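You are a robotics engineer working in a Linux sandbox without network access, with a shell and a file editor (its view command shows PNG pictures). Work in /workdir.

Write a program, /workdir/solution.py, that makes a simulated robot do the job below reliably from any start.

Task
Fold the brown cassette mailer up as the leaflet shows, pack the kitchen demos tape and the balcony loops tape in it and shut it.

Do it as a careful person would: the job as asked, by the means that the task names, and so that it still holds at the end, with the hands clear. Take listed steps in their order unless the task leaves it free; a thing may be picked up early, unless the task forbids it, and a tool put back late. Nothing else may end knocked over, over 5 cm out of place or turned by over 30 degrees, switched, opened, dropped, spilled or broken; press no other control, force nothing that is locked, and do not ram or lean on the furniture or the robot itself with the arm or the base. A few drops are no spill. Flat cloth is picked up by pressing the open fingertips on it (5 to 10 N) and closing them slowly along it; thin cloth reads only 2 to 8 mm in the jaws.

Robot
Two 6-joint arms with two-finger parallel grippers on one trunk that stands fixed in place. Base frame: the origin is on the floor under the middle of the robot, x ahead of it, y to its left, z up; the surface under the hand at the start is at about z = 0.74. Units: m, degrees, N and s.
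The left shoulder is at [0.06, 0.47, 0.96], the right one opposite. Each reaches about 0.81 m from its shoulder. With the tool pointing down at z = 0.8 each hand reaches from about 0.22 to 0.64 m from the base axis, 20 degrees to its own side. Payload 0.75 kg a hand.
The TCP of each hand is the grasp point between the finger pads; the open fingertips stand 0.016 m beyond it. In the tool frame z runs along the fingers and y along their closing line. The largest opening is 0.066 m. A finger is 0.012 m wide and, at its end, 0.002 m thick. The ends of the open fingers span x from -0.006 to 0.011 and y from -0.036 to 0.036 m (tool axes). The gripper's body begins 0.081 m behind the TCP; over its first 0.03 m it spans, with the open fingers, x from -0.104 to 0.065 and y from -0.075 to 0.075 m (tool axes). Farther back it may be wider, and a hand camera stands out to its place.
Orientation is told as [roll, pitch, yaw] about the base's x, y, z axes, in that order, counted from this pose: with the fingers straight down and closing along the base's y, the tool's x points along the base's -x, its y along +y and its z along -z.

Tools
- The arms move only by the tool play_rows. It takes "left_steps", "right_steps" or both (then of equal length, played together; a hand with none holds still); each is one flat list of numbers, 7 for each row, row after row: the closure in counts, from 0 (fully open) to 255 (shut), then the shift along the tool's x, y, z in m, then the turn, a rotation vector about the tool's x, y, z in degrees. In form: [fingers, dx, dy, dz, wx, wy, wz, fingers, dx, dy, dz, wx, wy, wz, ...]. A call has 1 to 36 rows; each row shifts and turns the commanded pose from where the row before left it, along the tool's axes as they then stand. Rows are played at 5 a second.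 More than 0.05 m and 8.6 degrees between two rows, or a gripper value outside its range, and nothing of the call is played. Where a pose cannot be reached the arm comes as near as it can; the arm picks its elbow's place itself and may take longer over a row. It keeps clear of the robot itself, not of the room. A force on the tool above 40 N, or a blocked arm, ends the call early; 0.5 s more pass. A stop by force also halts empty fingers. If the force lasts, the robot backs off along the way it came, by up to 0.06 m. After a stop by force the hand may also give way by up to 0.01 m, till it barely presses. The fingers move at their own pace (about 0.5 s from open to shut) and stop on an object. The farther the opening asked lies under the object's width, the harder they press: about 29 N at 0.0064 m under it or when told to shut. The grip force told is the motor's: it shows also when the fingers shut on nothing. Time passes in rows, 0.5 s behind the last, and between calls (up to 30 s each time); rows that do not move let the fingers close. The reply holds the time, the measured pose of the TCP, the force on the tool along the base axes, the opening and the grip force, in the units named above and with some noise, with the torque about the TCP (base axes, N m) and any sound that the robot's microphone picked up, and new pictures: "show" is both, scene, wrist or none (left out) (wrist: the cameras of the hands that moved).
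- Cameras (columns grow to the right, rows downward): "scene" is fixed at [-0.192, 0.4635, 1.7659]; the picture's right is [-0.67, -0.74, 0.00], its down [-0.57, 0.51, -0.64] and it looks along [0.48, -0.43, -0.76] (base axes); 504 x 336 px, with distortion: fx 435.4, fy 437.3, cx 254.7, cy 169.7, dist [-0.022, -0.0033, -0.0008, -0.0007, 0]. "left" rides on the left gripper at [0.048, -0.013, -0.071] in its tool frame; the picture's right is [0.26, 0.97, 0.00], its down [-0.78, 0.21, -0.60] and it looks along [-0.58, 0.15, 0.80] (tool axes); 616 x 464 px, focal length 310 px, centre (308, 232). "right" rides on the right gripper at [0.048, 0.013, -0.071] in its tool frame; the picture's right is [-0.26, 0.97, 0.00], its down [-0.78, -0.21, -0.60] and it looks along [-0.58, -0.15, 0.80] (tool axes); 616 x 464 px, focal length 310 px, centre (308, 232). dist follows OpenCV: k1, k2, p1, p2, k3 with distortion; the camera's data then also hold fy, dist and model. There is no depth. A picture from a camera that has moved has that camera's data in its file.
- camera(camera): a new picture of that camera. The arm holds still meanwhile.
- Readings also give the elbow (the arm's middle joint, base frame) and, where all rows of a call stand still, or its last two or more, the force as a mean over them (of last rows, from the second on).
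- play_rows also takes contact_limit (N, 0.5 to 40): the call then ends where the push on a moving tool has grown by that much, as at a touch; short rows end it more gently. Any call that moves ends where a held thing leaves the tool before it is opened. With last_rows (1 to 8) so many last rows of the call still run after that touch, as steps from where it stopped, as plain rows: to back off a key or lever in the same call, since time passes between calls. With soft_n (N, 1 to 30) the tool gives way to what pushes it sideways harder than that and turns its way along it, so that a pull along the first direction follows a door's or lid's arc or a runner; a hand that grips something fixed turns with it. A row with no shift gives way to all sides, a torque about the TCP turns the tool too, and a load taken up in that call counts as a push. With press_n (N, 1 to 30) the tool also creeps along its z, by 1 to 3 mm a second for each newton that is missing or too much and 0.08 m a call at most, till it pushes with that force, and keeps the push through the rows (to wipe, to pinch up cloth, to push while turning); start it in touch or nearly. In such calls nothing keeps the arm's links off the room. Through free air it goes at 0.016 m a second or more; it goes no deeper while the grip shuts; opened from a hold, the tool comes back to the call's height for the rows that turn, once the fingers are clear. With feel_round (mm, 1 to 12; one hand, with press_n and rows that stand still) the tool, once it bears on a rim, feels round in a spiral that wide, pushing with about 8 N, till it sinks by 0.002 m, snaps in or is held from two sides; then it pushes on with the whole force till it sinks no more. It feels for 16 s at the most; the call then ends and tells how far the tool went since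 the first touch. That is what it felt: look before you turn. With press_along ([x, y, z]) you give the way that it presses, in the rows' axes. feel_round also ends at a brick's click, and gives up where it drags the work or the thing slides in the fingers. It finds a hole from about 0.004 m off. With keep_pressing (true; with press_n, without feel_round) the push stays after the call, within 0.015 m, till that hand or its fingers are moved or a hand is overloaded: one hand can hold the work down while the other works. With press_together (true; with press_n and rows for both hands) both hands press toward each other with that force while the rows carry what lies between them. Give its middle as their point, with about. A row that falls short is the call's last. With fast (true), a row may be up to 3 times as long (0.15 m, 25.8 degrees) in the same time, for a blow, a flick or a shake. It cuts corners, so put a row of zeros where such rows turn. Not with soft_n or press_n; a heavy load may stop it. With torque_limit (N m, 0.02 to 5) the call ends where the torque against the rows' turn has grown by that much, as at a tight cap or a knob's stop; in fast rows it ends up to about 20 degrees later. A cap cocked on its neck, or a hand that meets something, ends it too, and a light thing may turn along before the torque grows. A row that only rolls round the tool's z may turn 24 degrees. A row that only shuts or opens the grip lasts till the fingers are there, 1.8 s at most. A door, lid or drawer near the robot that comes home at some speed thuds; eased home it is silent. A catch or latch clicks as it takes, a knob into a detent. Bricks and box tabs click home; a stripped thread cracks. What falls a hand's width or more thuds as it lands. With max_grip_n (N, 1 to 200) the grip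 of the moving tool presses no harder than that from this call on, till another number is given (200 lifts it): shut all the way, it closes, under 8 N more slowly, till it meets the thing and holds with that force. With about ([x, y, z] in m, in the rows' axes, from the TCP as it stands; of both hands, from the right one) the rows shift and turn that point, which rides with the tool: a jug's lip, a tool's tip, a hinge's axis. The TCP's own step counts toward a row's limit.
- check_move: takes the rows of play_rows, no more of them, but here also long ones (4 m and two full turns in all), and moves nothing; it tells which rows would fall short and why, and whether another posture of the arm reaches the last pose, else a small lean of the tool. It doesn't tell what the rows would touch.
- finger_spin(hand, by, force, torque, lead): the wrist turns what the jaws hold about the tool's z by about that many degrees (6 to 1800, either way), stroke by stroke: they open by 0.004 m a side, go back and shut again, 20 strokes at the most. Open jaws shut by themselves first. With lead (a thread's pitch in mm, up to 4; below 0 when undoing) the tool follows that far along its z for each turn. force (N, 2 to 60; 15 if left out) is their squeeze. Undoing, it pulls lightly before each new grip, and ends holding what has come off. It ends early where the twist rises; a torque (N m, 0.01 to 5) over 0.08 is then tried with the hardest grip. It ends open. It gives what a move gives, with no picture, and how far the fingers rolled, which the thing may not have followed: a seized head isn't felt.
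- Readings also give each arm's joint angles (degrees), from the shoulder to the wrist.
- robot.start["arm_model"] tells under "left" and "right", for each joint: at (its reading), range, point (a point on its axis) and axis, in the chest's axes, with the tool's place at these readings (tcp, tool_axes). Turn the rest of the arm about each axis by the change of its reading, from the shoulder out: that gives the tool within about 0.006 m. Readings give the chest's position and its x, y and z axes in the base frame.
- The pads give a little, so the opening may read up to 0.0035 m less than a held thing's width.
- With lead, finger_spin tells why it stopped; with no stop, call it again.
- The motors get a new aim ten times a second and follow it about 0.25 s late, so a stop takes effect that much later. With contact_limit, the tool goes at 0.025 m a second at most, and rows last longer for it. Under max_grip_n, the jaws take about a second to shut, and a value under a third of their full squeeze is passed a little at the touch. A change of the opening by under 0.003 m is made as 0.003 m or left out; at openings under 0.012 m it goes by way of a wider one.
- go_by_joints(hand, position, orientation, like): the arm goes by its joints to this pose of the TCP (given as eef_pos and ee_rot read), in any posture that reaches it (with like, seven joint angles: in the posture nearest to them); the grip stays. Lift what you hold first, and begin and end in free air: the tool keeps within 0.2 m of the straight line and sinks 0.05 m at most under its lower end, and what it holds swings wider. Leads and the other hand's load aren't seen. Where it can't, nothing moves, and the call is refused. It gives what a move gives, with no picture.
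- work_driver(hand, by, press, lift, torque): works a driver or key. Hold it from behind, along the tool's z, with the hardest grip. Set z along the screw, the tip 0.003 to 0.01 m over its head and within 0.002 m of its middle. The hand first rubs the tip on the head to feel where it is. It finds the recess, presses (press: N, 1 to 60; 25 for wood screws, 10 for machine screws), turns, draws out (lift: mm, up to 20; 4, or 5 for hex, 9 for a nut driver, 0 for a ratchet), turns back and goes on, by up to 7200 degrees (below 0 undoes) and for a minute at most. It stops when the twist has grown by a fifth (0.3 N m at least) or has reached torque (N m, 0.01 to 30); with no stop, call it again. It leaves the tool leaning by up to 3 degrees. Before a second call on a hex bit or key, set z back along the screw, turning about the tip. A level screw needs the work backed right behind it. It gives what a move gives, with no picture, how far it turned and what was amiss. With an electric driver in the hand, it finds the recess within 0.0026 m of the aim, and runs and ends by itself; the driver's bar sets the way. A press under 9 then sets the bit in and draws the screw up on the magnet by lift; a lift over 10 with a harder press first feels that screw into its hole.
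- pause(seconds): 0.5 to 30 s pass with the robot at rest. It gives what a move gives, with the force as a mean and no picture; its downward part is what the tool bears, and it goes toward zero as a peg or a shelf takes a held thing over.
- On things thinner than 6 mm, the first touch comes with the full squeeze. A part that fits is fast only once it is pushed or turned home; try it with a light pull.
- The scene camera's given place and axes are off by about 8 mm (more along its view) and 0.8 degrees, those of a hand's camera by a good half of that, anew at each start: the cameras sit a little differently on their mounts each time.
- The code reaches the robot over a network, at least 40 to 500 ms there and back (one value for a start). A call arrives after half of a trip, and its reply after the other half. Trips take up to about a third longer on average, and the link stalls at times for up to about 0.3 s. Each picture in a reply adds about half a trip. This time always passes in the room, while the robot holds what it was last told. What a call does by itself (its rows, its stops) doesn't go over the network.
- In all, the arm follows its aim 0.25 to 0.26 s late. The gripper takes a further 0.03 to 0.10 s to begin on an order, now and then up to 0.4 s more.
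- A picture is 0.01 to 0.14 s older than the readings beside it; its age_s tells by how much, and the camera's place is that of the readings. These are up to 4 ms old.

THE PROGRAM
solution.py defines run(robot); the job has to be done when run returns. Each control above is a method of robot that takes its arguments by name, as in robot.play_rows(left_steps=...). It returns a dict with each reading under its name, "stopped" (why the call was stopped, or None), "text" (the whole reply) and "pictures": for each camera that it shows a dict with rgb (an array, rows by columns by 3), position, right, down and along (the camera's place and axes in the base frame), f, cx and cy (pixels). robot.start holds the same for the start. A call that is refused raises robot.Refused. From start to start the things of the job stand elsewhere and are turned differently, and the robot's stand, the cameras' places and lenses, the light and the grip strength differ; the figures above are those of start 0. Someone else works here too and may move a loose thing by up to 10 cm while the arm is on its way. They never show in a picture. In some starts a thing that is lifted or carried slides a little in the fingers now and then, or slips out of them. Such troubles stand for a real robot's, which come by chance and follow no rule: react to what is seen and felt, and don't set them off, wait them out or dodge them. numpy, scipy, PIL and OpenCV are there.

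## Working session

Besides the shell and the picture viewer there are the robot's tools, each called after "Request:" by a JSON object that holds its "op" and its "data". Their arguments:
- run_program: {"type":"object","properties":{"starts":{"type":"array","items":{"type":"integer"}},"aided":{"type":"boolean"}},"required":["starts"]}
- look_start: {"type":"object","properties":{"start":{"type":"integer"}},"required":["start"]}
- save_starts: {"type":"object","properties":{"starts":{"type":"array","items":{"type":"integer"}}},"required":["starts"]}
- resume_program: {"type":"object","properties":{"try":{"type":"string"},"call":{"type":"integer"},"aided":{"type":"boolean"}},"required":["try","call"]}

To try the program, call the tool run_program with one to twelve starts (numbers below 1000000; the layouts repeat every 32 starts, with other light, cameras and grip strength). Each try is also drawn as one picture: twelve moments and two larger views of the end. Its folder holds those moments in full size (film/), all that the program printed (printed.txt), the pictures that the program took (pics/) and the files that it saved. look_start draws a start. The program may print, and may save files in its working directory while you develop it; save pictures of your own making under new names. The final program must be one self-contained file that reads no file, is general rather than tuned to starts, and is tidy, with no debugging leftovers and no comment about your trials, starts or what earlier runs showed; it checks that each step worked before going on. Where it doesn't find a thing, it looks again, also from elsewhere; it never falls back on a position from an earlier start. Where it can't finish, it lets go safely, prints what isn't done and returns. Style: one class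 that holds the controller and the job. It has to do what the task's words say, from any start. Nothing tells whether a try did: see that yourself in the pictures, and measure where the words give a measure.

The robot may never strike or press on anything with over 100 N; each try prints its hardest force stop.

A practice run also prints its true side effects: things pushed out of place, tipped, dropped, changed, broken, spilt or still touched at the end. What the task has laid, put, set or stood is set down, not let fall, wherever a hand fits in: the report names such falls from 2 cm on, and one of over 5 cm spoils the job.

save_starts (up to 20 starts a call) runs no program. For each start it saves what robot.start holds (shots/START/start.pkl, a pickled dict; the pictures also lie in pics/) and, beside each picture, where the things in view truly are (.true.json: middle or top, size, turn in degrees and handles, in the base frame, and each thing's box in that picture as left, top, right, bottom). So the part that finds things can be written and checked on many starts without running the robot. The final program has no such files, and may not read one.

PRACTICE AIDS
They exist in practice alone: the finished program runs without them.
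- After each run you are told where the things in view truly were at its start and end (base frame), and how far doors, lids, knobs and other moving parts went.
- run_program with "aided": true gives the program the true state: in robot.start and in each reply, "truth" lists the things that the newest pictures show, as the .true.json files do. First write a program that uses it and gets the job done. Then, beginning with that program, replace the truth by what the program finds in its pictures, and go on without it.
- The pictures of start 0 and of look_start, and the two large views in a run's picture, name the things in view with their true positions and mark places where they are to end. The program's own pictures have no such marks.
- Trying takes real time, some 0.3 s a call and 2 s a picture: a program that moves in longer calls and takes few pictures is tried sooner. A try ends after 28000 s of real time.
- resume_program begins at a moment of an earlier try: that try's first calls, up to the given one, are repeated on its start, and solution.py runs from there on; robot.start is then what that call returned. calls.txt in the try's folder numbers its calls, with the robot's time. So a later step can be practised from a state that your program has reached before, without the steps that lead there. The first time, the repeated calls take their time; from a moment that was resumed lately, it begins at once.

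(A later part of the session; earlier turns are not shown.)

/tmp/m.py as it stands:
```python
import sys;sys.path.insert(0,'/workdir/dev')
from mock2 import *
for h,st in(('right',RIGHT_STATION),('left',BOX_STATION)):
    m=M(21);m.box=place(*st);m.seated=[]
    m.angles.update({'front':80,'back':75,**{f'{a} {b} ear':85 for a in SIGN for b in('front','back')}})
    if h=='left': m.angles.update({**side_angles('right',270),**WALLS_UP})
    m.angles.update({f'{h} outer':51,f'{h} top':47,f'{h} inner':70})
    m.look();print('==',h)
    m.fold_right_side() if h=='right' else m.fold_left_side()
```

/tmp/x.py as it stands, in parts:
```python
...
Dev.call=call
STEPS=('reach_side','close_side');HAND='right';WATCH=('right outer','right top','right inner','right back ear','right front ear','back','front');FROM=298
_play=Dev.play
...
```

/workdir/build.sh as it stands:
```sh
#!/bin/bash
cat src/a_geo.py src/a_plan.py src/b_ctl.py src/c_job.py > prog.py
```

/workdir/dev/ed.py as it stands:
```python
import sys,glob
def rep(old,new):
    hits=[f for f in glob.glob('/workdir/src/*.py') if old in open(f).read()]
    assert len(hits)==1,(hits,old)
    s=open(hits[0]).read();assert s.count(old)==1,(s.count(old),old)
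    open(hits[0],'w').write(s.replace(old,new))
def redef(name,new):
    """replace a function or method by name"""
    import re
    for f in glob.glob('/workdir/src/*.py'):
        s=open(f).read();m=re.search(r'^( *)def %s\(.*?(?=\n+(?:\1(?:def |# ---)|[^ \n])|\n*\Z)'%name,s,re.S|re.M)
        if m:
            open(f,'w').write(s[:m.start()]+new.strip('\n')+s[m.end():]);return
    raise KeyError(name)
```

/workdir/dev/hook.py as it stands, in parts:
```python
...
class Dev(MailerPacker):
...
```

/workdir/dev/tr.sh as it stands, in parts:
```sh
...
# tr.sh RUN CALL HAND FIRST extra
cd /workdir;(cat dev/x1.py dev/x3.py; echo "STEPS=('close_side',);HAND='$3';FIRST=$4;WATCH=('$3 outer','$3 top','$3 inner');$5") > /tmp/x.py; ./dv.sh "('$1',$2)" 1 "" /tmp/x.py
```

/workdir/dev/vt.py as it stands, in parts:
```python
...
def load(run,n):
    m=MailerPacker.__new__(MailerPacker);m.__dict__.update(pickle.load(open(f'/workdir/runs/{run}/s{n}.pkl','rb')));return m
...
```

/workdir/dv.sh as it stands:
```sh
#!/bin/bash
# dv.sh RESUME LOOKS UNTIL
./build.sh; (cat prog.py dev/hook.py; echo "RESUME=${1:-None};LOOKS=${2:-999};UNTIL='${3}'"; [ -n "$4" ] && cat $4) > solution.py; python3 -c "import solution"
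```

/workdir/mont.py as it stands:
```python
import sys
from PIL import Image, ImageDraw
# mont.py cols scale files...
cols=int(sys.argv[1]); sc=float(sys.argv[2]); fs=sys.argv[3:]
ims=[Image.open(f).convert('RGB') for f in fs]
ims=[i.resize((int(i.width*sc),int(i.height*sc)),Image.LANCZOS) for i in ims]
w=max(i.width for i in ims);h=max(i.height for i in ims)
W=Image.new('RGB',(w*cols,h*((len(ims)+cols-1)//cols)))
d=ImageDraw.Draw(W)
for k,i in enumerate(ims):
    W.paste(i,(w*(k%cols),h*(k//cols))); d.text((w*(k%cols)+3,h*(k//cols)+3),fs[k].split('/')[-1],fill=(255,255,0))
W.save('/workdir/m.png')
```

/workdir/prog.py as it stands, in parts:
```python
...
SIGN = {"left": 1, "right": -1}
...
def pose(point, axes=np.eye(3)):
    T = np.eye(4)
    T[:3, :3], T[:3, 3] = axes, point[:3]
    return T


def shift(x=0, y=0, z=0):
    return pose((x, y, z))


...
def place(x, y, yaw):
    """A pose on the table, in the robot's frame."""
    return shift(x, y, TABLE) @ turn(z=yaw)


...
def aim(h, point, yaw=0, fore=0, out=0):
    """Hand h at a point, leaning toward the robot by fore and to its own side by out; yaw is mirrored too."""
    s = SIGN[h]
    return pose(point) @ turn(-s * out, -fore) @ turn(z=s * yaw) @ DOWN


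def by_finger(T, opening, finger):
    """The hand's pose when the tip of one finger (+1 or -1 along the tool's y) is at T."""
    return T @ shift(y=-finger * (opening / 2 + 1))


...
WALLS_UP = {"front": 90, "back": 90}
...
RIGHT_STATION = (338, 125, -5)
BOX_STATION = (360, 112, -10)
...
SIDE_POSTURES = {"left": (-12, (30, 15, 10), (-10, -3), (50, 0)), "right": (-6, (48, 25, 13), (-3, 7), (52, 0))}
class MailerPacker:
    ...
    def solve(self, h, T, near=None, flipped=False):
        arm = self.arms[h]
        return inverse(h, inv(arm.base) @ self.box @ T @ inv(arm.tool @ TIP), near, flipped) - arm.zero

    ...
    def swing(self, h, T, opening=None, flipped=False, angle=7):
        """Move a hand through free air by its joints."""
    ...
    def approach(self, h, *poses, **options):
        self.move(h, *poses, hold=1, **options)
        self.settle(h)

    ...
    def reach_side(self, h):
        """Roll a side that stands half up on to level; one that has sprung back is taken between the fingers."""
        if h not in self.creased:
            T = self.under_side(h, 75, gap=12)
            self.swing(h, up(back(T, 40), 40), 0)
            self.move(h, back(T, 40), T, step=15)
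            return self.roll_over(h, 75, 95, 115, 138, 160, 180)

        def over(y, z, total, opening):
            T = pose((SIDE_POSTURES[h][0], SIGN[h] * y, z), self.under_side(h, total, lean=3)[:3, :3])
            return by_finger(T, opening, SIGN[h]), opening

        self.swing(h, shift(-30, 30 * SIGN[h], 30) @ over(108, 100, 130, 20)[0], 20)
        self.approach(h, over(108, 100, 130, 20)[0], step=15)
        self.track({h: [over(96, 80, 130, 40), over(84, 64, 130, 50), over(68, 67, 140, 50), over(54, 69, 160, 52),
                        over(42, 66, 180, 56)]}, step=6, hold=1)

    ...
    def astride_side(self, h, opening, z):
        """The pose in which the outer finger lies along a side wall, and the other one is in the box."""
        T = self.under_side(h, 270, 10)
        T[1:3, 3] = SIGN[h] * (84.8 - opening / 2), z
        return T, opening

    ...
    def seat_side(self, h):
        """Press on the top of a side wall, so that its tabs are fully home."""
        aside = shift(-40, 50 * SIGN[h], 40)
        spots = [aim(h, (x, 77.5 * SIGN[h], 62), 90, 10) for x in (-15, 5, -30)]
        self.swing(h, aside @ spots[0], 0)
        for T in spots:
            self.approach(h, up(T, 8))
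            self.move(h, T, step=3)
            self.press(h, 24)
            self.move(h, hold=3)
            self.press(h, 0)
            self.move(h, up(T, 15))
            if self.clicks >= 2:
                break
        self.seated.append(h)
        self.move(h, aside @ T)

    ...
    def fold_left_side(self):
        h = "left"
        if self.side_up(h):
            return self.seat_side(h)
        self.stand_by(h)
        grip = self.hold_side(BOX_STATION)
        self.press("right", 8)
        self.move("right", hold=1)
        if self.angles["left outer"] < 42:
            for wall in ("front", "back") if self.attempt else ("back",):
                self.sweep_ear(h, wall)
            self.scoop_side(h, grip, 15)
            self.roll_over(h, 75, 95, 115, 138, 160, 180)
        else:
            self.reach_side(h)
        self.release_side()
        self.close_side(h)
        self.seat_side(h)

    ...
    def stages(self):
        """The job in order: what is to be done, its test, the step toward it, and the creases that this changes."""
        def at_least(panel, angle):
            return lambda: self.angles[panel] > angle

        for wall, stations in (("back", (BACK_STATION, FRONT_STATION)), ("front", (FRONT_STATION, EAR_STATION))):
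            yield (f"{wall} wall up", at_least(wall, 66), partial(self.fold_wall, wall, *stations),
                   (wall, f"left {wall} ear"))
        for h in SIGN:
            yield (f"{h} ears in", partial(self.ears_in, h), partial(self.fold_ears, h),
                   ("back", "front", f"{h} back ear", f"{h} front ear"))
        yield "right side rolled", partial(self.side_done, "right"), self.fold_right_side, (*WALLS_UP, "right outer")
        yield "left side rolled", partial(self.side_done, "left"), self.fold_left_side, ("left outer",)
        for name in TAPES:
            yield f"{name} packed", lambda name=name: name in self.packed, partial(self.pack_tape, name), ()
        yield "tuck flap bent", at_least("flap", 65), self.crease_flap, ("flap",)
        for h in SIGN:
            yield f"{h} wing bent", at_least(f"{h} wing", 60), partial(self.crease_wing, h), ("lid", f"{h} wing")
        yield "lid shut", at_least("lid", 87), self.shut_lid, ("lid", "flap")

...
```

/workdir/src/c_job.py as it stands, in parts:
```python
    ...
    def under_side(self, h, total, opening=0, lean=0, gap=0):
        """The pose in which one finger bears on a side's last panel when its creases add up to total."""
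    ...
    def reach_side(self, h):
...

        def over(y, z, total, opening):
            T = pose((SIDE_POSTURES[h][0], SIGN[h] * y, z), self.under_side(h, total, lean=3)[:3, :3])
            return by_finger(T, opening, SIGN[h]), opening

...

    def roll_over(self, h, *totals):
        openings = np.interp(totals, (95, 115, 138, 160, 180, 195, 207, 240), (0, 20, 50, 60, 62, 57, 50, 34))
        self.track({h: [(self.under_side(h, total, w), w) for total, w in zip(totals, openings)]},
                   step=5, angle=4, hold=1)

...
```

Request:
{"op": "resume_program", "data": {"try": "056_start53", "call": 263, "aided": true}}

```text
start 53: the program ran to its end; ended at 861 s after 32 calls; force stops 0; side effects: none; picture: runs/066_start53/film.png
truly, at the start (base frame, m): brown cassette mailer middle [0.314, 0.203, 0.741], turned -70.0 degrees; kitchen demos tape middle [0.35, -0.066, 0.784], turned -93.0 degrees; brown cassette mailer inside top [0.318, 0.204, 0.743], turned -70.0 degrees; balcony loops tape middle [0.345, -0.146, 0.784], turned -93.0 degrees; brown cassette mailer left back ear middle [0.354, 0.327, 0.741], turned to 0.0 degrees (shut 90.0, open 0.0); brown cassette mailer left outer wall middle [0.276, 0.309, 0.741], turned to -0.0 degrees (shut 90.0, open 0.0); brown cassette mailer left wall top middle [0.265, 0.339, 0.741], turned to 0.0 degrees (shut 90.0, open 0.0); brown cassette mailer back wall middle [0.391, 0.231, 0.741], turned to -0.0 degrees (shut 90.0, open 0.0); brown cassette mailer left inner wall middle [0.254, 0.369, 0.741], turned to 0.0 degrees (shut 90.0, open 0.0); brown cassette mailer left lid wing middle [0.435, 0.345, 0.741], turned to 0.0 degrees (shut 90.0, open 0.0); tape stand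 middle [0.347, -0.106, 0.753], turned -93.0 degrees; brown cassette mailer left front ear middle [0.204, 0.273, 0.741], turned to -0.0 degrees (shut 90.0, open 0.0); brown cassette mailer lid middle [0.466, 0.258, 0.741], turned to -0.0 degrees (shut 90.0, open 0.0); brown cassette mailer front wall middle [0.238, 0.175, 0.741], turned to 0.0 degrees (shut 90.0, open 0.0); brown cassette mailer right inner wall middle [0.374, 0.037, 0.741], turned to 0.0 degrees (shut 90.0, open 0.0); brown cassette mailer right wall top middle [0.363, 0.067, 0.741], turned to 0.0 degrees (shut 90.0, open 0.0)
truly, at the end (base frame, m): brown cassette mailer middle [0.328, 0.122, 0.741], turned -96.0 degrees; kitchen demos tape middle [0.35, -0.066, 0.784], turned -93.0 degrees; brown cassette mailer inside top [0.332, 0.122, 0.743], turned -96.0 degrees; balcony loops tape middle [0.345, -0.146, 0.784], turned -93.0 degrees; brown cassette mailer right lid wing middle [0.387, 0.022, 0.85], turned to 0.3 degrees (shut 90.0, open 0.0); brown cassette mailer tuck flap middle [0.409, 0.113, 0.924], turned to -0.0 degrees (shut 90.0, open 0.0); brown cassette mailer left lid wing middle [0.407, 0.207, 0.85], turned to 0.4 degrees (shut 90.0, open 0.0); brown cassette mailer right wall top middle [0.32, 0.042, 0.8], turned to 77.2 degrees (shut 90.0, open 0.0); brown cassette mailer lid middle [0.397, 0.115, 0.849], turned to -0.7 degrees (shut 90.0, open 0.0); brown cassette mailer right inner wall middle [0.32, 0.046, 0.773], turned to 102.0 degrees (shut 90.0, open 0.0); brown cassette mailer right outer wall middle [0.319, 0.039, 0.771], turned to 89.6 degrees (shut 90.0, open 0.0); brown cassette mailer left front ear middle [0.304, 0.212, 0.772], turned to 74.0 degrees (shut 90.0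, open 0.0); brown cassette mailer right back ear middle [0.353, 0.039, 0.772], turned to 89.7 degrees (shut 90.0, open 0.0); brown cassette mailer right front ear middle [0.287, 0.046, 0.772], turned to 89.4 degrees (shut 90.0, open 0.0); brown cassette mailer left back ear middle [0.374, 0.208, 0.772], turned to 63.0 degrees (shut 90.0, open 0.0); brown cassette mailer left inner wall middle [0.348, 0.296, 0.758], turned to 0.3 degrees (shut 90.0, open 0.0)
truly, parts that move: brown cassette mailer left back ear turns from 90 (shut) to 0 (open) degrees: 0 at the start, 0 to 79.5 on the way, 63 at the end; brown cassette mailer left outer wall turns from 90 (shut) to 0 (open) degrees: -0 at the start, -0 to 10.1 on the way, 9.9 at the end; brown cassette mailer left wall top turns from 90 (shut) to 0 (open) degrees: 0 at the start, 0 to 1.1 on the way, 0.9 at the end; brown cassette mailer back wall turns from 90 (shut) to 0 (open) degrees: -0 at the start, -0 to 87.2 on the way, 81.7 at the end; brown cassette mailer left inner wall turns from 90 (shut) to 0 (open) degrees: 0 at the start, 0 to 0.3 on the way, 0.3 at the end; brown cassette mailer left lid wing turns from 90 (shut) to 0 (open) degrees: 0 at the start, 0 to 0.4 on the way, 0.4 at the end; brown cassette mailer left front ear turns from 90 (shut) to 0 (open) degrees: -0 at the start, -0 to 91.4 on the way, 74 at the end; brown cassette mailer lid turns from 90 (shut) to 0 (open) degrees: -0 at the start, -0.7 to -0 on the way, -0.7 at the end
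2 setbacks; stopped by hook
```

```bash
cd /workdir && cat runs/066*/log.txt | cut -c1-200; f=$(ls runs/066*/pics/*_right.png | tail -n +6 | head -8); python3 mont.py 4 .62 $f
```

```text
  squared fr=86 ba=85 lbe=78 lfe=88
spoil right
Setback: the right inner wall did not close
291 t856 box 333,119,-6 e[ 5.  -2.1 -0.2] q0.82 c1 fr=83 ba=81 lfe=87/74 lbe=84/63 rbe=82/90 ro=91/90 rt=90/77 ri=90/102
Setback: the right arm would pass a joint's limit
295 t860 box 333,119,-6 e[ 4.8 -2.1 -0.2] q0.82 c0 fr=83 ba=81 lfe=87/74 lbe=84/63 rbe=81/90 ro=91/90 rt=90/77 ri=90/102
stopped by hookTraceback (most recent call last):
  File "/workdir/mont.py", line 7, in <module>
    w=max(i.width for i in ims);h=max(i.height for i in ims)
ValueError: max() iterable argument is empty
```

View /workdir/m.png

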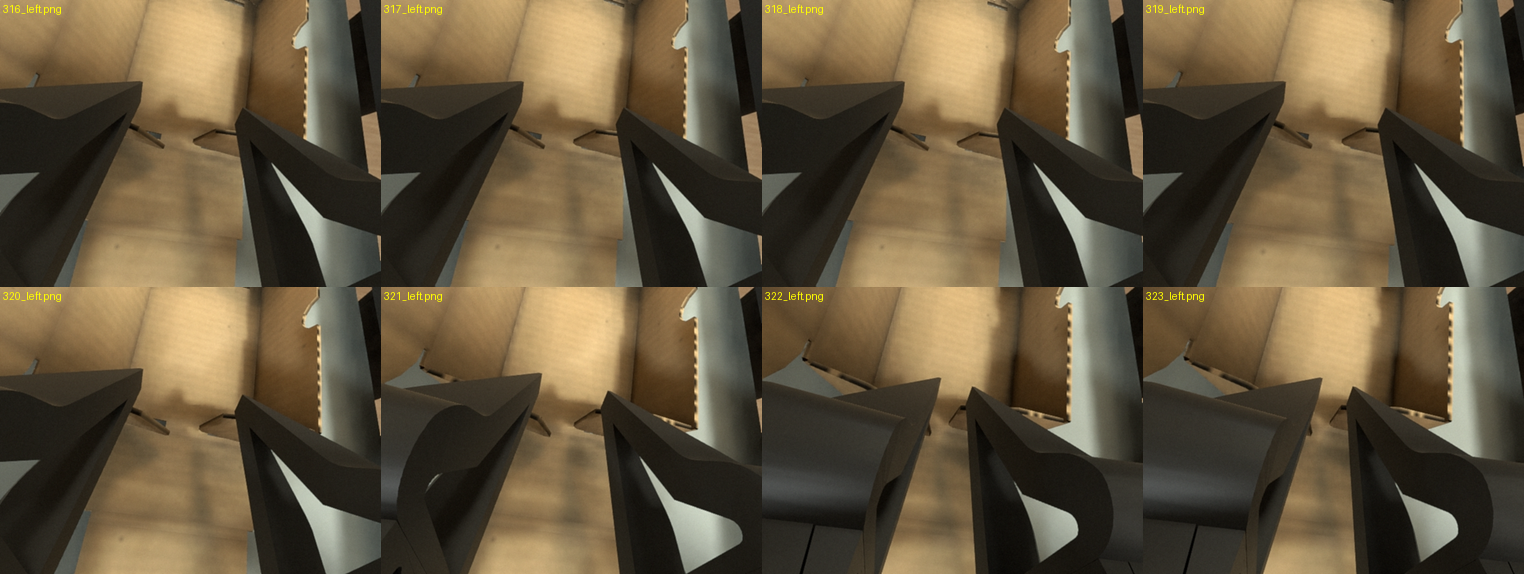

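```bash
cd /workdir && cat > /tmp/t.py <<'EOF'
import sys;sys.path.insert(0,'/workdir/dev')
from vt import *
m=load('066_start53',291)
for h in SIGN:
  for st in ((333,119,-6),RIGHT_STATION,BOX_STATION):
    m.box=place(*st)
    aside = shift(-40, 50 * SIGN[h], 40)
    for yaw in (90,):
        T=aim(h, (-15, 77.5 * SIGN[h], 62), yaw, 10)
        print(h,st,yaw,np.degrees(m.solve(h,aside@T)),np.degrees(m.solve(h,T)),np.degrees(m.solve(h,m.astride_side(h,0,100)[0])))
  print(np.degrees(m.arms[h].goal))
EOF
python3 /tmp/t.py
```

```text
left (333, 119, -6) 90 [ 47.4   0.9 132.  -11.3  41.3 135.7] [ 49.2  16.  120.3 -12.4  38.2 138.8] [  43.9   15.8  110.2    0.9   57.5 -146.2]
left (338, 125, -5) 90 [ 46.3   0.6 132.3 -11.3  41.2 135.7] [ 48.2  15.8 120.6 -12.5  38.  138.9] [  42.9   15.6  110.6    0.9   57.3 -146.2]
left (360, 112, -10) 90 [ 42.6   5.2 126.1  -9.4  41.7 125.5] [ 45.8  19.5 114.3 -10.5  39.7 129.7] [  41.5   20.4  102.8    0.6   60.4 -152.3]
[ 27.7  -9.9 112.8  17.5  69.7 -70.6]
right (333, 119, -6) 90 [ 70.   34.2  79.1  -8.7  64.7 174.7] [ 67.2  49.6  58.3  -8.2  69.5 170.8] [  65.5   47.5   54.7   -5.    75.8 -102.5]
right (338, 125, -5) 90 [ 69.4  35.4  76.9  -8.6  65.4 172.9] [ 66.8  51.4  54.8  -8.   70.9 169.1] [  65.2   49.5   50.8   -4.9   77.5 -104.2]
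right (360, 112, -10) 90 [ 68.   35.6  76.6  -8.7  66.1 176.5] [ 65.   51.3  55.1  -8.2  71.3 172.4] [  63.4   49.1   51.6   -5.1   77.5 -100.9]
[ 58.1  31.5  53.4   6.1  88.5 -27.5]
```

```bash
cd /workdir && python3 - <<'EOF'
import sys;sys.path.insert(0,'dev')
from ed import *
rep('aim(h, (x, 77.5 * SIGN[h], 62), 90, 10)','aim(h, (x, 77.5 * SIGN[h], 62), 72, 10)')
rep('''            for wall in ("front", "back") if self.attempt else ("back",):''','''            for wall in WALLS_UP:''')
EOF
./build.sh; sed -i 's/note(h\[0\]+. joint%d.%m.argmin(),m.min()-5,i)/note(h[0]+" joint%d"%m.argmin(),m.min()-10,i)/' dev/mock2.py; python3 dev/mock2.py 21 2>&1 | grep -E "joint|stretch|SETB|STAGE|seat|sweep" | cut -c1-200
```

```text
STAGE 1 back wall up 65
 swing:621 take_ear:871 fold_wall:900 JUMP 16 rows: l joint5 -2@15
 swing:632 take_ear:871 fold_wall:900 1 rows: l joint5 -2@0
 take_ear:872 fold_wall:900 7 rows: l joint5 -0@0
 leave_ear:880 fold_wall:907 9 rows: l joint4 -3@8
 swing:621 go_to_lookout:692 look:732 JUMP 16 rows: l joint4 -3@0
STAGE 2 front wall up 190
STAGE 3 left ears in 299
 hold_front:925 fold_ears:961 3 rows: r joint1 -1@2
 hold_front:928 fold_ears:961 2 rows: r joint1 -1@0
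 sweep_ear:950 fold_ears:964 20 rows: l d405-left wing -4@17
 sweep_ear:953 fold_ears:964 8 rows: l d405-left wing -4@0
 release_front:933 fold_ears:966 3 rows: r joint1 -0@0
STAGE 4 right ears in 415
STAGE 5 right side rolled 538
 close_side:1079 fold_right_side:1133 10 rows: r joint1 -2@7, r rail-right inner -18@5
 close_side:1081 fold_right_side:1133 10 rows: r joint1 -1@0, r rail-right inner -18@4
 seat_side:1108 fold_right_side:1136 3 rows: r rail-lid -1@2
 seat_side:1110 fold_right_side:1136 4 rows: r rail-lid -1@0
STAGE 6 left side rolled 705
 sweep_ear:950 fold_left_side:1167 13 rows: l d405-left wing -11@11
 sweep_ear:953 fold_left_side:1167 8 rows: l d405-left wing -8@0
 sweep_ear:950 fold_left_side:1167 13 rows: l d405-left wing -5@11
 sweep_ear:953 fold_left_side:1167 8 rows: l d405-left wing -1@0
 seat_side:1108 fold_left_side:1174 3 rows: l rail-lid -1@2
 seat_side:1110 fold_left_side:1174 4 rows: l rail-lid -1@0
STAGE 7 kitchen demos tape packed 875
 lay_tape:1229 pack_tape:1259 9 rows: r joint1 -0@7, r rail-lid -4@7
 lay_tape:1231 pack_tape:1259 6 rows: r joint1 -0@0, r rail-lid -4@0
STAGE 8 balcony loops tape packed 941
STAGE 9 tuck flap bent 1006
STAGE 10 left wing bent 1075
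STAGE 11 right wing bent 1145
 crease_wing:1306 4 rows: l joint5 -1@2
 crease_wing:1307 9 rows: l joint5 -3@2
 crease_wing:1325 12 rows: l joint5 -3@4
STAGE 12 lid shut 1222
```

```bash
cd /workdir && python3 - <<'EOF'
import sys;sys.path.insert(0,'dev')
from ed import *
rep('aim(h, (x, 77.5 * SIGN[h], 62), 72, 10)','aim(h, (x, 77.5 * SIGN[h], 62), 78, 10)')
rep('''            for wall in WALLS_UP:
                self.sweep_ear''','''            for wall in ("front", "back") if self.attempt or self.angles["left front ear"] < 80 else ("back",):
                self.sweep_ear''')
rep('''        yield "right side rolled", partial(self.side_done, "right"), self.fold_right_side, (*WALLS_UP, "right outer")
''','''        yield ("right side rolled", partial(self.side_done, "right"), self.fold_right_side,
               ("front", "back", "left front ear", "right outer"))
''')
EOF
cat > dev/spoil.py <<'EOF'

FIRST=4
_track=Dev.track
def track(s,keys,**o):
    h=next(iter(keys));k=keys[h]
    if len(k)==7 and k[-1][1]==0 and k[0][1]==24 and h not in s.__dict__.setdefault('spoilt',[]):
        s.spoilt.append(h);print('spoil',h);_track(s,{h:[s.astride_side(h,w,z) for w,z in ((20,4),(15,4),(15,8),(40,8))]},step=4,hold=2)
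    else: _track(s,keys,**o)
Dev.track=track
EOF
python3 - <<'EOF'
s=open('/tmp/x.py').read();i=s.index('WATCH=')
open('/tmp/x.py','w').write(open('/workdir/dev/spoil.py').read()+'\n'+s[i:].replace('s.n>298','s.n>294').replace('FROM=298','FROM=294'))
EOF
./dv.sh "('056_start53',263)" 2 fold_left_side /tmp/x.py
```

```text
(no output)
```

Request:
{"op": "resume_program", "data": {"try": "056_start53", "call": 263, "aided": true}}

```text
start 53: the program ran to its end; ended at 899 s after 49 calls; force stops 1, the hardest at 40 N; side effects: tape mailer right side is still touched; tape mailer right roll is still touched; tape mailer left front ear is still touched; tape mailer left back ear is still touched; picture: runs/067_start53/film.png
truly, at the start (base frame, m): brown cassette mailer middle [0.314, 0.203, 0.741], turned -70.0 degrees; kitchen demos tape middle [0.35, -0.066, 0.784], turned -93.0 degrees; brown cassette mailer inside top [0.318, 0.204, 0.743], turned -70.0 degrees; balcony loops tape middle [0.345, -0.146, 0.784], turned -93.0 degrees; brown cassette mailer left back ear middle [0.354, 0.327, 0.741], turned to 0.0 degrees (shut 90.0, open 0.0); brown cassette mailer left outer wall middle [0.276, 0.309, 0.741], turned to -0.0 degrees (shut 90.0, open 0.0); brown cassette mailer left wall top middle [0.265, 0.339, 0.741], turned to 0.0 degrees (shut 90.0, open 0.0); brown cassette mailer back wall middle [0.391, 0.231, 0.741], turned to -0.0 degrees (shut 90.0, open 0.0); brown cassette mailer left inner wall middle [0.254, 0.369, 0.741], turned to 0.0 degrees (shut 90.0, open 0.0); brown cassette mailer left lid wing middle [0.435, 0.345, 0.741], turned to 0.0 degrees (shut 90.0, open 0.0); tape stand middle [0.347, -0.106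, 0.753], turned -93.0 degrees; brown cassette mailer left front ear middle [0.204, 0.273, 0.741], turned to -0.0 degrees (shut 90.0, open 0.0); brown cassette mailer lid middle [0.466, 0.258, 0.741], turned to -0.0 degrees (shut 90.0, open 0.0); brown cassette mailer front wall middle [0.238, 0.175, 0.741], turned to 0.0 degrees (shut 90.0, open 0.0); brown cassette mailer right inner wall middle [0.374, 0.037, 0.741], turned to 0.0 degrees (shut 90.0, open 0.0); brown cassette mailer right wall top middle [0.363, 0.067, 0.741], turned to 0.0 degrees (shut 90.0, open 0.0)
truly, at the end (base frame, m): brown cassette mailer middle [0.338, 0.136, 0.741], turned -95.0 degrees; kitchen demos tape middle [0.35, -0.066, 0.784], turned -93.0 degrees; brown cassette mailer inside top [0.342, 0.136, 0.743], turned -95.0 degrees; balcony loops tape middle [0.345, -0.146, 0.784], turned -93.0 degrees; brown cassette mailer right wall top middle [0.331, 0.057, 0.802], turned to 49.5 degrees (shut 90.0, open 0.0); brown cassette mailer right inner wall middle [0.334, 0.087, 0.795], turned to 56.8 degrees (shut 90.0, open 0.0); brown cassette mailer left back ear middle [0.377, 0.216, 0.771], turned to 82.6 degrees (shut 90.0, open 0.0); brown cassette mailer left front ear middle [0.309, 0.219, 0.773], turned to 89.6 degrees (shut 90.0, open 0.0); brown cassette mailer right front ear middle [0.296, 0.061, 0.773], turned to 94.6 degrees (shut 90.0, open 0.0); brown cassette mailer right outer wall middle [0.331, 0.054, 0.771], turned to 91.2 degrees (shut 90.0, open 0.0); brown cassette mailer left outer wall middle [0.347, 0.248, 0.747], turned to 9.9 degrees (shut 90.0, open 0.0); brown cassette mailer right back ear middle [0.364, 0.058, 0.771], turned to 99.6 degrees (shut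 90.0, open 0.0); brown cassette mailer left wall top middle [0.35, 0.28, 0.752], turned to 1.0 degrees (shut 90.0, open 0.0); brown cassette mailer left lid wing middle [0.41, 0.224, 0.85], turned to 0.4 degrees (shut 90.0, open 0.0); brown cassette mailer front wall middle [0.28, 0.141, 0.77], turned to 78.6 degrees (shut 90.0, open 0.0); brown cassette mailer right lid wing middle [0.394, 0.038, 0.85], turned to 0.3 degrees (shut 90.0, open 0.0)
truly, parts that move: brown cassette mailer left back ear turns from 90 (shut) to 0 (open) degrees: 0 at the start, 0 to 82.6 on the way, 82.6 at the end; brown cassette mailer left outer wall turns from 90 (shut) to 0 (open) degrees: -0 at the start, -0 to 10.1 on the way, 9.9 at the end; brown cassette mailer left wall top turns from 90 (shut) to 0 (open) degrees: 0 at the start, 0 to 1.1 on the way, 1 at the end; brown cassette mailer back wall turns from 90 (shut) to 0 (open) degrees: -0 at the start, -0 to 87.3 on the way, 84.9 at the end; brown cassette mailer left inner wall turns from 90 (shut) to 0 (open) degrees: 0 at the start, 0 to 0.3 on the way, 0.3 at the end; brown cassette mailer left lid wing turns from 90 (shut) to 0 (open) degrees: 0 at the start, 0 to 0.4 on the way, 0.4 at the end; brown cassette mailer left front ear turns from 90 (shut) to 0 (open) degrees: -0 at the start, -0 to 91.4 on the way, 89.6 at the end; brown cassette mailer lid turns from 90 (shut) to 0 (open) degrees: -0 at the start, -0.5 to -0 on the way, -0.4 at the end
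2 setbacks; stopped by hook
```

```bash
cd /workdir && cat runs/067*/log.txt | cut -c1-200; f=$(ls runs/067*/pics/*_right.png | tail -n +4 | head -8); python3 mont.py 4 .62 $f
```

```text
  squared fr=88 ba=87 lbe=77 lfe=88
spoil right
Setback: the right inner wall did not close
290 t852 box 336,127,-6 e[ 4.5 -2.3  0.4] q0.77 c1 fr=80 ba=77 lfe=77/81 lbe=84/74 ro=52/52 rt=47/51 ri=67/61
  squared fr=80 ba=85 lbe=73 lfe=81
299 swing w19.9 tip [ -40.  -148.4  129. ] err [-0.7 -0.5  2.3] F [-2. -4.  1.] [-2.5  2.6 -0.4] rt=51 ri=61 ba=85 fr=80
300 reach_side w19.9 tip [ -10.  -118.7   98.7] err [-0.7 -0.8  2. ] F [-3. -6. -0.] [-2.5  2.6 -0.4] ro=50 rt=51 ri=61 rbe=82 rfe=86
301 settle w19.9 tip [  -9.8 -119.    96.6] err [-0.5 -1.1 -0.1] F [-4. -5.  0.] [-2.4  1.6 -0.4] ro=50 rt=51 ri=61 rbe=82 rfe=86
302 settle w19.9 tip [  -9.8 -116.7   96.9] err [-0.5  1.2  0.2] F [-3. -6.  0.] [-2.4  1.6 -0.4] ro=50 rt=51 ri=61 rbe=82 rfe=86
303 settle w19.9 tip [ -10.  -117.3   95.2] err [-0.6  0.6 -1.5] F [ 4.  6. -2.] [-2.4  1.6 -0.4] ro=50 rt=51 ri=61 rbe=82 rfe=86
304 settle w19.9 tip [ -10.2 -118.9   94.8] err [-0.9 -1.  -1.8] F [ 2.  5. -1.] [-2.4  1.6 -0.4] ro=50 rt=51 ri=61 rbe=82 rfe=86
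305 reach_side w34.7 tip [ -10.4 -115.7   80.1] err [ 1.3 -0.   0.8] F [-0.  2.  2.] [-2.4  1.6 -0.4] ro=50 rt=51 ri=61 rbe=82 rfe=86
306 reach_side w45.6 tip [ -11.9 -109.6   65.1] err [1.2 1.7 0.3] F [-3. -6.  1.] [-2.4  1.6 -0.4] ro=50 rt=51 ri=61 rbe=82 rfe=86
307 reach_side w49.9 tip [ -13.2 -102.7   58.3] err [ 0.3 -0.4  1. ] F [-4. -6.  2.] [-2.4  1.6 -0.4] ro=50 rt=52 ri=61 rbe=82 rfe=86
308 reach_side w49.9 tip [-12.2 -87.8  62.6] err [-0.3  0.   2.4] F [-4. -8.  1.] [-2.4  1.6 -0.4] ro=62 rt=52 ri=61 rbe=85 rfe=86
309 reach_side w54.2 tip [-11.1 -72.7  64.6] err [-1.5  1.9  5. ] F [-5. -8.  4.] [-2.4  1.6 -0.4] ro=75 rt=52 ri=61 rbe=87 rfe=86
310 reach_side w56.9 tip [-11.8 -65.7  66.2] err [-3.1  4.   8.4] F [-6. -9.  6.] [-2.4  1.6 -0.4] ro=81 rt=52 ri=61 rbe=88 rfe=87
311 roll_over w35.5 tip [ -9.1 -57.1  60.9] err [-3.2 13.4 36.8] F [-10. -14.  25.] [0.1 6.8 0.6] ro=93 rt=51 ri=57 rbe=135 rfe=107 fr=80
  312 STOP stopped in row 5 (right hand): the force on the tool passed its limit at 40 N (t
312 close_side w34.3 tip [ -9.  -57.3  60.5] err [-3. 14. 57.] F [2. 6. 6.] [0.9 8.9 0.6] ro=91 rt=50 ri=57 rbe=100 rfe=94 fr=79
Setback: stopped in row 5 (right hand): the force on the tool passed its limit at 40 N (the readings are from after the stop); the commanded pose is now the measured one
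stopped by hook
```

```bash
cd /workdir && python3 - <<'EOF'
import sys;sys.path.insert(0,'dev')
from ed import *
rep('''        self.track({h: [over(96, 80, 130, 40), over(84, 64, 130, 50), over(68, 67, 140, 50), over(54, 69, 160, 52),
                        over(42, 66, 180, 56)]}, step=6, hold=1)''','''        self.track({h: [over(96, 80, 130, 40), over(82, 62, 130, 52), over(66, 60, 135, 52), over(52, 56, 145, 52),
                        over(42, 50, 180, 54)]}, step=6, hold=1)''')
EOF
./dv.sh "('056_start53',263)" 8 pack_tape dev/spoil.py; python3 /tmp/m.py 2>&1 | cut -c1-220 | grep -v "cam-left wing -[0-8]@[0-9]*$"
```

```text
== right
 close_side:1079 fold_right_side:1133 10 rows: r joint1 -2@7
 close_side:1081 fold_right_side:1133 10 rows: r joint1 -1@0
== left
 release_side:1154 fold_left_side:1172 2 rows: l rail-other -0@0, r rail-other -0@0
 release_side:1155 fold_left_side:1172 5 rows: l rail-other -0@0, r rail-other -1@0
```

Request:
{"op": "resume_program", "data": {"try": "056_start53", "call": 263, "aided": true}}

```text
start 53: the program ran to its end; ended at 1274 s after 201 calls; force stops 2, the hardest at 46 N; side effects: none; picture: runs/068_start53/film.png
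truly, at the start (base frame, m): brown cassette mailer middle [0.314, 0.203, 0.741], turned -70.0 degrees; kitchen demos tape middle [0.35, -0.066, 0.784], turned -93.0 degrees; brown cassette mailer inside top [0.318, 0.204, 0.743], turned -70.0 degrees; balcony loops tape middle [0.345, -0.146, 0.784], turned -93.0 degrees; brown cassette mailer left back ear middle [0.354, 0.327, 0.741], turned to 0.0 degrees (shut 90.0, open 0.0); brown cassette mailer left outer wall middle [0.276, 0.309, 0.741], turned to -0.0 degrees (shut 90.0, open 0.0); brown cassette mailer left wall top middle [0.265, 0.339, 0.741], turned to 0.0 degrees (shut 90.0, open 0.0); brown cassette mailer back wall middle [0.391, 0.231, 0.741], turned to -0.0 degrees (shut 90.0, open 0.0); brown cassette mailer left inner wall middle [0.254, 0.369, 0.741], turned to 0.0 degrees (shut 90.0, open 0.0); brown cassette mailer left lid wing middle [0.435, 0.345, 0.741], turned to 0.0 degrees (shut 90.0, open 0.0); tape stand middle [0.347, -0.106, 0.753], turned -93.0 degrees; brown cassette mailer left front ear middle [0.204, 0.273, 0.741], turned to -0.0 degrees (shut 90.0, open 0.0); brown cassette mailer lid middle [0.466, 0.258, 0.741], turned to -0.0 degrees (shut 90.0, open 0.0); brown cassette mailer front wall middle [0.238, 0.175, 0.741], turned to 0.0 degrees (shut 90.0, open 0.0); brown cassette mailer right inner wall middle [0.374, 0.037, 0.741], turned to 0.0 degrees (shut 90.0, open 0.0); brown cassette mailer right wall top middle [0.363, 0.067, 0.741], turned to 0.0 degrees (shut 90.0, open 0.0)
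truly, at the end (base frame, m): brown cassette mailer middle [0.364, 0.106, 0.741], turned -103.0 degrees; kitchen demos tape middle [0.35, -0.066, 0.784], turned -93.0 degrees; brown cassette mailer inside top [0.368, 0.105, 0.743], turned -103.0 degrees; balcony loops tape middle [0.345, -0.146, 0.784], turned -93.0 degrees; brown cassette mailer tuck flap middle [0.422, 0.093, 0.926], turned to -0.0 degrees (shut 90.0, open 0.0); brown cassette mailer right lid wing middle [0.398, 0.003, 0.851], turned to 0.2 degrees (shut 90.0, open 0.0); brown cassette mailer left lid wing middle [0.439, 0.185, 0.851], turned to 0.3 degrees (shut 90.0, open 0.0); brown cassette mailer left inner wall middle [0.384, 0.195, 0.801], turned to 57.4 degrees (shut 90.0, open 0.0); brown cassette mailer lid middle [0.419, 0.094, 0.85], turned to -0.6 degrees (shut 90.0, open 0.0); brown cassette mailer right wall top middle [0.347, 0.028, 0.799], turned to 91.8 degrees (shut 90.0, open 0.0); brown cassette mailer left wall top middle [0.39, 0.222, 0.79], turned to 55.4 degrees (shut 90.0, open 0.0); brown cassette mailer left front ear middle [0.352, 0.19, 0.77], turned to 91.7 degrees (shut 90.0, open 0.0); brown cassette mailer right outer wall middle [0.346, 0.025, 0.771], turned to 89.5 degrees (shut 90.0, open 0.0); brown cassette mailer right inner wall middle [0.347, 0.031, 0.771], turned to 87.5 degrees (shut 90.0, open 0.0); brown cassette mailer right front ear middle [0.317, 0.035, 0.77], turned to 89.4 degrees (shut 90.0, open 0.0); brown cassette mailer right back ear middle [0.376, 0.021, 0.77], turned to 89.4 degrees (shut 90.0, open 0.0)
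truly, parts that move: brown cassette mailer left back ear turns from 90 (shut) to 0 (open) degrees: 0 at the start, 0 to 149.2 on the way, 89.4 at the end; brown cassette mailer left outer wall turns from 90 (shut) to 0 (open) degrees: -0 at the start, -0 to 90.4 on the way, 50.8 at the end; brown cassette mailer left wall top turns from 90 (shut) to 0 (open) degrees: 0 at the start, 0 to 98.3 on the way, 55.4 at the end; brown cassette mailer back wall turns from 90 (shut) to 0 (open) degrees: -0 at the start, -0 to 88.4 on the way, 88.4 at the end; brown cassette mailer left inner wall turns from 90 (shut) to 0 (open) degrees: 0 at the start, 0 to 101.2 on the way, 57.4 at the end; brown cassette mailer left lid wing turns from 90 (shut) to 0 (open) degrees: 0 at the start, 0 to 0.4 on the way, 0.3 at the end; brown cassette mailer left front ear turns from 90 (shut) to 0 (open) degrees: -0 at the start, -0 to 149.9 on the way, 91.7 at the end; brown cassette mailer lid turns from 90 (shut) to 0 (open) degrees: -0 at the start, -0.7 to -0 on the way, -0.6 at the end
4 setbacks; stopped by hook
```

```bash
cd /workdir && cat runs/068*/log.txt | cut -c1-200
```

```text
  squared fr=87 ba=86 lbe=77 lfe=88
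spoil right
Setback: the right inner wall did not close
290 t852 box 336,127,-6 e[ 4.9 -2.5  0.3] q0.77 c1 fr=80 ba=77 lfe=81/81 lbe=84/72 ro=52/52 rt=47/51 ri=67/61
  squared fr=80 ba=80 lbe=72 lfe=81
  326 heard click, click
  close_side calls 25
342 t969 box 327,119,-8 e[ 3.8 -2.1  0.4] q0.81 c1 fr=88/88 ba=88/88 lfe=78/86 lbe=84/63 lo=0/8 ro=91/90 rt=90/95 ri=90/86
  373 STOP stopped in row 10 (left hand): the held thing left the tool; the commanded pose 
spoil left
Setback: the left inner wall did not close
389 t1130 box 360,106,-11 e[ 4.4 -1.4 -0.1] q0.82 c0 lfe=83/89 lo=90/89 lt=90/72 li=90/101
413 t1170 box 348,122,-8 e[ 4.1 -2.  -0.4] q0.87 c0 lfe=83/90 lbe=83/89 lo=58/49 lt=47/51 li=67/58
  429 STOP stopped in row 17 (left hand): the force on the tool passed its limit at 43 N (t
Setback: stopped in row 17 (left hand): the force on the tool passed its limit at 43 N (the readings are from after the stop); the commanded pose is now the measured one
441 t1225 box 363,108,-11 e[ 4.1 -1.2 -0.2] q0.84 c0 lfe=83/91 lbe=83/89 lo=51/51 lt=47/55 li=66/57
  452 STOP stopped in row 17 (left hand): the force on the tool passed its limit at 46 N (t
Setback: stopped in row 17 (left hand): the force on the tool passed its limit at 46 N (the readings are from after the stop); the commanded pose is now the measured one
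464 t1273 box 368,104,-13 e[ 4.6 -1.3  0.4] q0.82 c0 lfe=83/92 lbe=83/89 lt=48/55 li=65/57
stopped by hook
```

```bash
cd /workdir && python3 - <<'EOF'
import sys;sys.path.insert(0,'dev')
from ed import *
s=open('src/c_job.py').read()
i=s.index('        def over(y, z, total, opening):');j=s.index('    def roll_over')
s=s[:i]+'''        def over(y, z, lean, opening):
            T = pose((SIDE_POSTURES[h][0], SIGN[h] * y, z), self.under_side(h, 135, lean=lean)[:3, :3])
            return by_finger(T, opening, SIGN[h]), opening

        T, opening = over(108, 100, 5, 20)
        self.swing(h, shift(-30, 30 * SIGN[h], 30) @ T, opening)
        self.approach(h, T, step=15)
        self.track({h: [over(96, 80, 10, 40), over(82, 62, 15, 54), over(66, 60, 15, 54), over(52, 56, 10, 52),
                        (self.under_side(h, 200, 54, 3), 54)]}, step=6, hold=1)

'''+s[j:]
open('src/c_job.py','w').write(s)
EOF
./build.sh; python3 /tmp/m.py 2>&1 | cut -c1-220 | grep -v "cam-left wing -[0-8]@[0-9]*$"; ls runs/068*/s*.pkl
```

```text
== right
 close_side:1080 fold_right_side:1134 10 rows: r joint1 -2@7
 close_side:1082 fold_right_side:1134 10 rows: r joint1 -1@0
== left
 release_side:1155 fold_left_side:1173 2 rows: l rail-other -0@0, r rail-other -0@0
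 release_side:1156 fold_left_side:1173 5 rows: l rail-other -0@0, r rail-other -1@0
runs/068_start53/s290.pkl
runs/068_start53/s342.pkl
runs/068_start53/s389.pkl
runs/068_start53/s413.pkl
runs/068_start53/s441.pkl
runs/068_start53/s464.pkl
```

```bash
cd /workdir && echo "FIRST=5" > /tmp/x.py; ./dv.sh "('068_start53',413)" 20 "" /tmp/x.py
```

```text
(no output)
```

Request:
{"op": "resume_program", "data": {"try": "068_start53", "call": 413, "aided": true}}

```text
start 53: the program ran to its end; ended at 1265 s after 44 calls; force stops 0; side effects: none; picture: runs/069_start53/film.png
truly, at the start (base frame, m): brown cassette mailer middle [0.314, 0.203, 0.741], turned -70.0 degrees; kitchen demos tape middle [0.35, -0.066, 0.784], turned -93.0 degrees; brown cassette mailer inside top [0.318, 0.204, 0.743], turned -70.0 degrees; balcony loops tape middle [0.345, -0.146, 0.784], turned -93.0 degrees; brown cassette mailer left back ear middle [0.354, 0.327, 0.741], turned to 0.0 degrees (shut 90.0, open 0.0); brown cassette mailer left outer wall middle [0.276, 0.309, 0.741], turned to -0.0 degrees (shut 90.0, open 0.0); brown cassette mailer left wall top middle [0.265, 0.339, 0.741], turned to 0.0 degrees (shut 90.0, open 0.0); brown cassette mailer back wall middle [0.391, 0.231, 0.741], turned to -0.0 degrees (shut 90.0, open 0.0); brown cassette mailer left inner wall middle [0.254, 0.369, 0.741], turned to 0.0 degrees (shut 90.0, open 0.0); brown cassette mailer left lid wing middle [0.435, 0.345, 0.741], turned to 0.0 degrees (shut 90.0, open 0.0); tape stand middle [0.347, -0.106, 0.753], turned -93.0 degrees; brown cassette mailer left front ear middle [0.204, 0.273, 0.741], turned to -0.0 degrees (shut 90.0, open 0.0); brown cassette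 mailer lid middle [0.466, 0.258, 0.741], turned to -0.0 degrees (shut 90.0, open 0.0); brown cassette mailer front wall middle [0.238, 0.175, 0.741], turned to 0.0 degrees (shut 90.0, open 0.0); brown cassette mailer right inner wall middle [0.374, 0.037, 0.741], turned to 0.0 degrees (shut 90.0, open 0.0); brown cassette mailer right wall top middle [0.363, 0.067, 0.741], turned to 0.0 degrees (shut 90.0, open 0.0)
truly, at the end (base frame, m): brown cassette mailer middle [0.355, 0.116, 0.741], turned -100.0 degrees; kitchen demos tape middle [0.35, -0.066, 0.784], turned -93.0 degrees; brown cassette mailer inside top [0.359, 0.116, 0.743], turned -100.0 degrees; balcony loops tape middle [0.345, -0.146, 0.784], turned -93.0 degrees; brown cassette mailer tuck flap middle [0.414, 0.106, 0.926], turned to -0.0 degrees (shut 90.0, open 0.0); brown cassette mailer right lid wing middle [0.395, 0.015, 0.851], turned to 0.2 degrees (shut 90.0, open 0.0); brown cassette mailer left lid wing middle [0.427, 0.198, 0.851], turned to 0.3 degrees (shut 90.0, open 0.0); brown cassette mailer left inner wall middle [0.372, 0.209, 0.803], turned to 57.2 degrees (shut 90.0, open 0.0); brown cassette mailer right wall top middle [0.342, 0.037, 0.799], turned to 91.1 degrees (shut 90.0, open 0.0); brown cassette mailer lid middle [0.411, 0.107, 0.85], turned to -0.6 degrees (shut 90.0, open 0.0); brown cassette mailer left wall top middle [0.376, 0.235, 0.789], turned to 51.4 degrees (shut 90.0, open 0.0); brown cassette mailer left front ear middle [0.339, 0.201, 0.77], turned to 89.7 degrees (shut 90.0, open 0.0); brown cassette mailer right outer wall middle [0.341, 0.034, 0.771], turned to 89.5 degrees (shut 90.0, open 0.0); brown cassette mailer right inner wall middle [0.342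, 0.041, 0.771], turned to 88.2 degrees (shut 90.0, open 0.0); brown cassette mailer right front ear middle [0.312, 0.043, 0.77], turned to 89.4 degrees (shut 90.0, open 0.0); brown cassette mailer right back ear middle [0.371, 0.032, 0.77], turned to 89.4 degrees (shut 90.0, open 0.0)
truly, parts that move: brown cassette mailer left back ear turns from 90 (shut) to 0 (open) degrees: 0 at the start, 0 to 149.2 on the way, 89.3 at the end; brown cassette mailer left outer wall turns from 90 (shut) to 0 (open) degrees: -0 at the start, -0 to 90.4 on the way, 49 at the end; brown cassette mailer left wall top turns from 90 (shut) to 0 (open) degrees: 0 at the start, 0 to 98.3 on the way, 51.4 at the end; brown cassette mailer back wall turns from 90 (shut) to 0 (open) degrees: -0 at the start, -0 to 88.4 on the way, 88.4 at the end; brown cassette mailer left inner wall turns from 90 (shut) to 0 (open) degrees: 0 at the start, 0 to 101.2 on the way, 57.2 at the end; brown cassette mailer left lid wing turns from 90 (shut) to 0 (open) degrees: 0 at the start, 0 to 0.4 on the way, 0.3 at the end; brown cassette mailer left front ear turns from 90 (shut) to 0 (open) degrees: -0 at the start, -0 to 149.9 on the way, 89.7 at the end; brown cassette mailer lid turns from 90 (shut) to 0 (open) degrees: -0 at the start, -0.7 to -0 on the way, -0.6 at the end
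2 setbacks; stopped by hook
```

```bash
cd /workdir; cat runs/069*/log.txt | cut -c1-200
```

```text
Setback: the left arm would pass a joint's limit
437 t1220 box 359,114,-10 e[ 4.2 -1.6  0.1] q0.83 c0 lfe=83/90 lbe=83/89 lo=50/49 lt=47/51 li=67/57
Setback: the left arm would pass a joint's limit
457 t1265 box 359,114,-10 e[ 4.2 -1.2  0.1] q0.81 c0 lfe=83/90 lbe=83/89 li=66/57
stopped by hook
```

```bash
cd /workdir && sed -i 's/m.seated=\[\]/m.seated=[];m.creased=[h]/' /tmp/m.py && cp /tmp/m.py dev/mrec.py; python3 - <<'EOF'
import sys;sys.path.insert(0,'dev')
from vt import *
m=load('068_start53',413);m.box=place(*BOX_STATION);h='left'
for total in (60,80,100,135):
  for y,z,out in ((108,100,16),(82,62,26),(52,56,20)):
    base=np.interp(total,(0,75,138),SIDE_POSTURES[h][1])
    T=by_finger(pose((-12,y,z),m.under_side(h,total,lean=out-base)[:3,:3]),54,1);print(total,y,np.degrees(m.solve(h,T)))
print(np.degrees(m.solve(h,m.under_side(h,200,54,3))))
EOF
```

```text
60 108 [  27.7   15.7  113.4   20.2   57.  -139.9]
60 82 [  26.6   22.6  116.2   36.2   49.6 -155.2]
60 52 [  33.7   24.2  111.8   28.5   48.7 -142. ]
80 108 [  27.6   15.6  113.7   20.2   56.3 -144.8]
80 82 [  26.4   22.5  116.5   36.5   48.9 -160.3]
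80 52 [  33.6   24.1  112.2   28.6   47.9 -147. ]
100 108 [  27.3   15.5  114.1   20.1   55.3 -151.6]
100 82 [  26.2   22.5  116.8   36.8   48.  -167.4]
100 52 [  33.4   24.   112.5   28.6   46.9 -153.8]
135 108 [  27.    15.4  114.5   20.1   53.6 -163.3]
135 82 [  25.9   22.6  117.1   37.4   46.3 -179.8]
135 52 [  33.1   24.   113.    28.8   45.2 -165.7]
[  38.1   25.7  109.    17.7   44.7 -166.8]
```

```bash
cd /workdir && python3 - <<'EOF'
import sys;sys.path.insert(0,'dev')
from ed import *
s=open('src/c_job.py').read()
i=s.index('        def over(y, z, lean, opening):');j=s.index('    def roll_over')
s=s[:i]+'''        def over(y, z, out, opening):
            T = aim(h, (SIDE_POSTURES[h][0], SIGN[h] * y, z), 212, 0, out)
            return by_finger(T, opening, SIGN[h]), opening

        T, opening = over(108, 100, 18, 20)
        self.swing(h, shift(-30, 30 * SIGN[h], 30) @ T, opening)
        self.approach(h, T, step=15)
        self.track({h: [over(96, 80, 22, 45), over(82, 62, 26, 64), over(66, 60, 26, 64), over(52, 56, 20, 60),
                        (self.under_side(h, 200, 54), 54)]}, step=6, hold=1)

'''+s[j:]
open('src/c_job.py','w').write(s)
EOF
./build.sh; python3 /tmp/m.py 2>&1 | cut -c1-220 | grep -v close_side;  ./dv.sh "('068_start53',413)" 20 "" /tmp/x.py
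```

```text
== right
== left
 reach_side:1059 fold_left_side:1172 23 rows: l rail-other -8@21, l joint5 -1@9, r rail-other -9@21, l cam-left wing -5@21
 release_side:1155 fold_left_side:1173 2 rows: l rail-other -8@0, r rail-other -9@0
 release_side:1156 fold_left_side:1173 5 rows: l rail-other -8@0, r rail-other -8@0
```

```bash
cd /workdir && python3 - <<'EOF'
import sys;sys.path.insert(0,'dev')
from ed import *
rep('''                        (self.under_side(h, 200, 54), 54)]}, step=6, hold=1)''','''                        over(43, 52, 16, 58)]}, step=6, hold=1)''')
EOF
./build.sh; python3 /tmp/m.py 2>&1 | cut -c1-220 | grep -v close_side;  ./dv.sh "('068_start53',413)" 20 "" /tmp/x.py
```

```text
== right
== left
 reach_side:1059 fold_left_side:1172 19 rows: l joint5 -1@9
```

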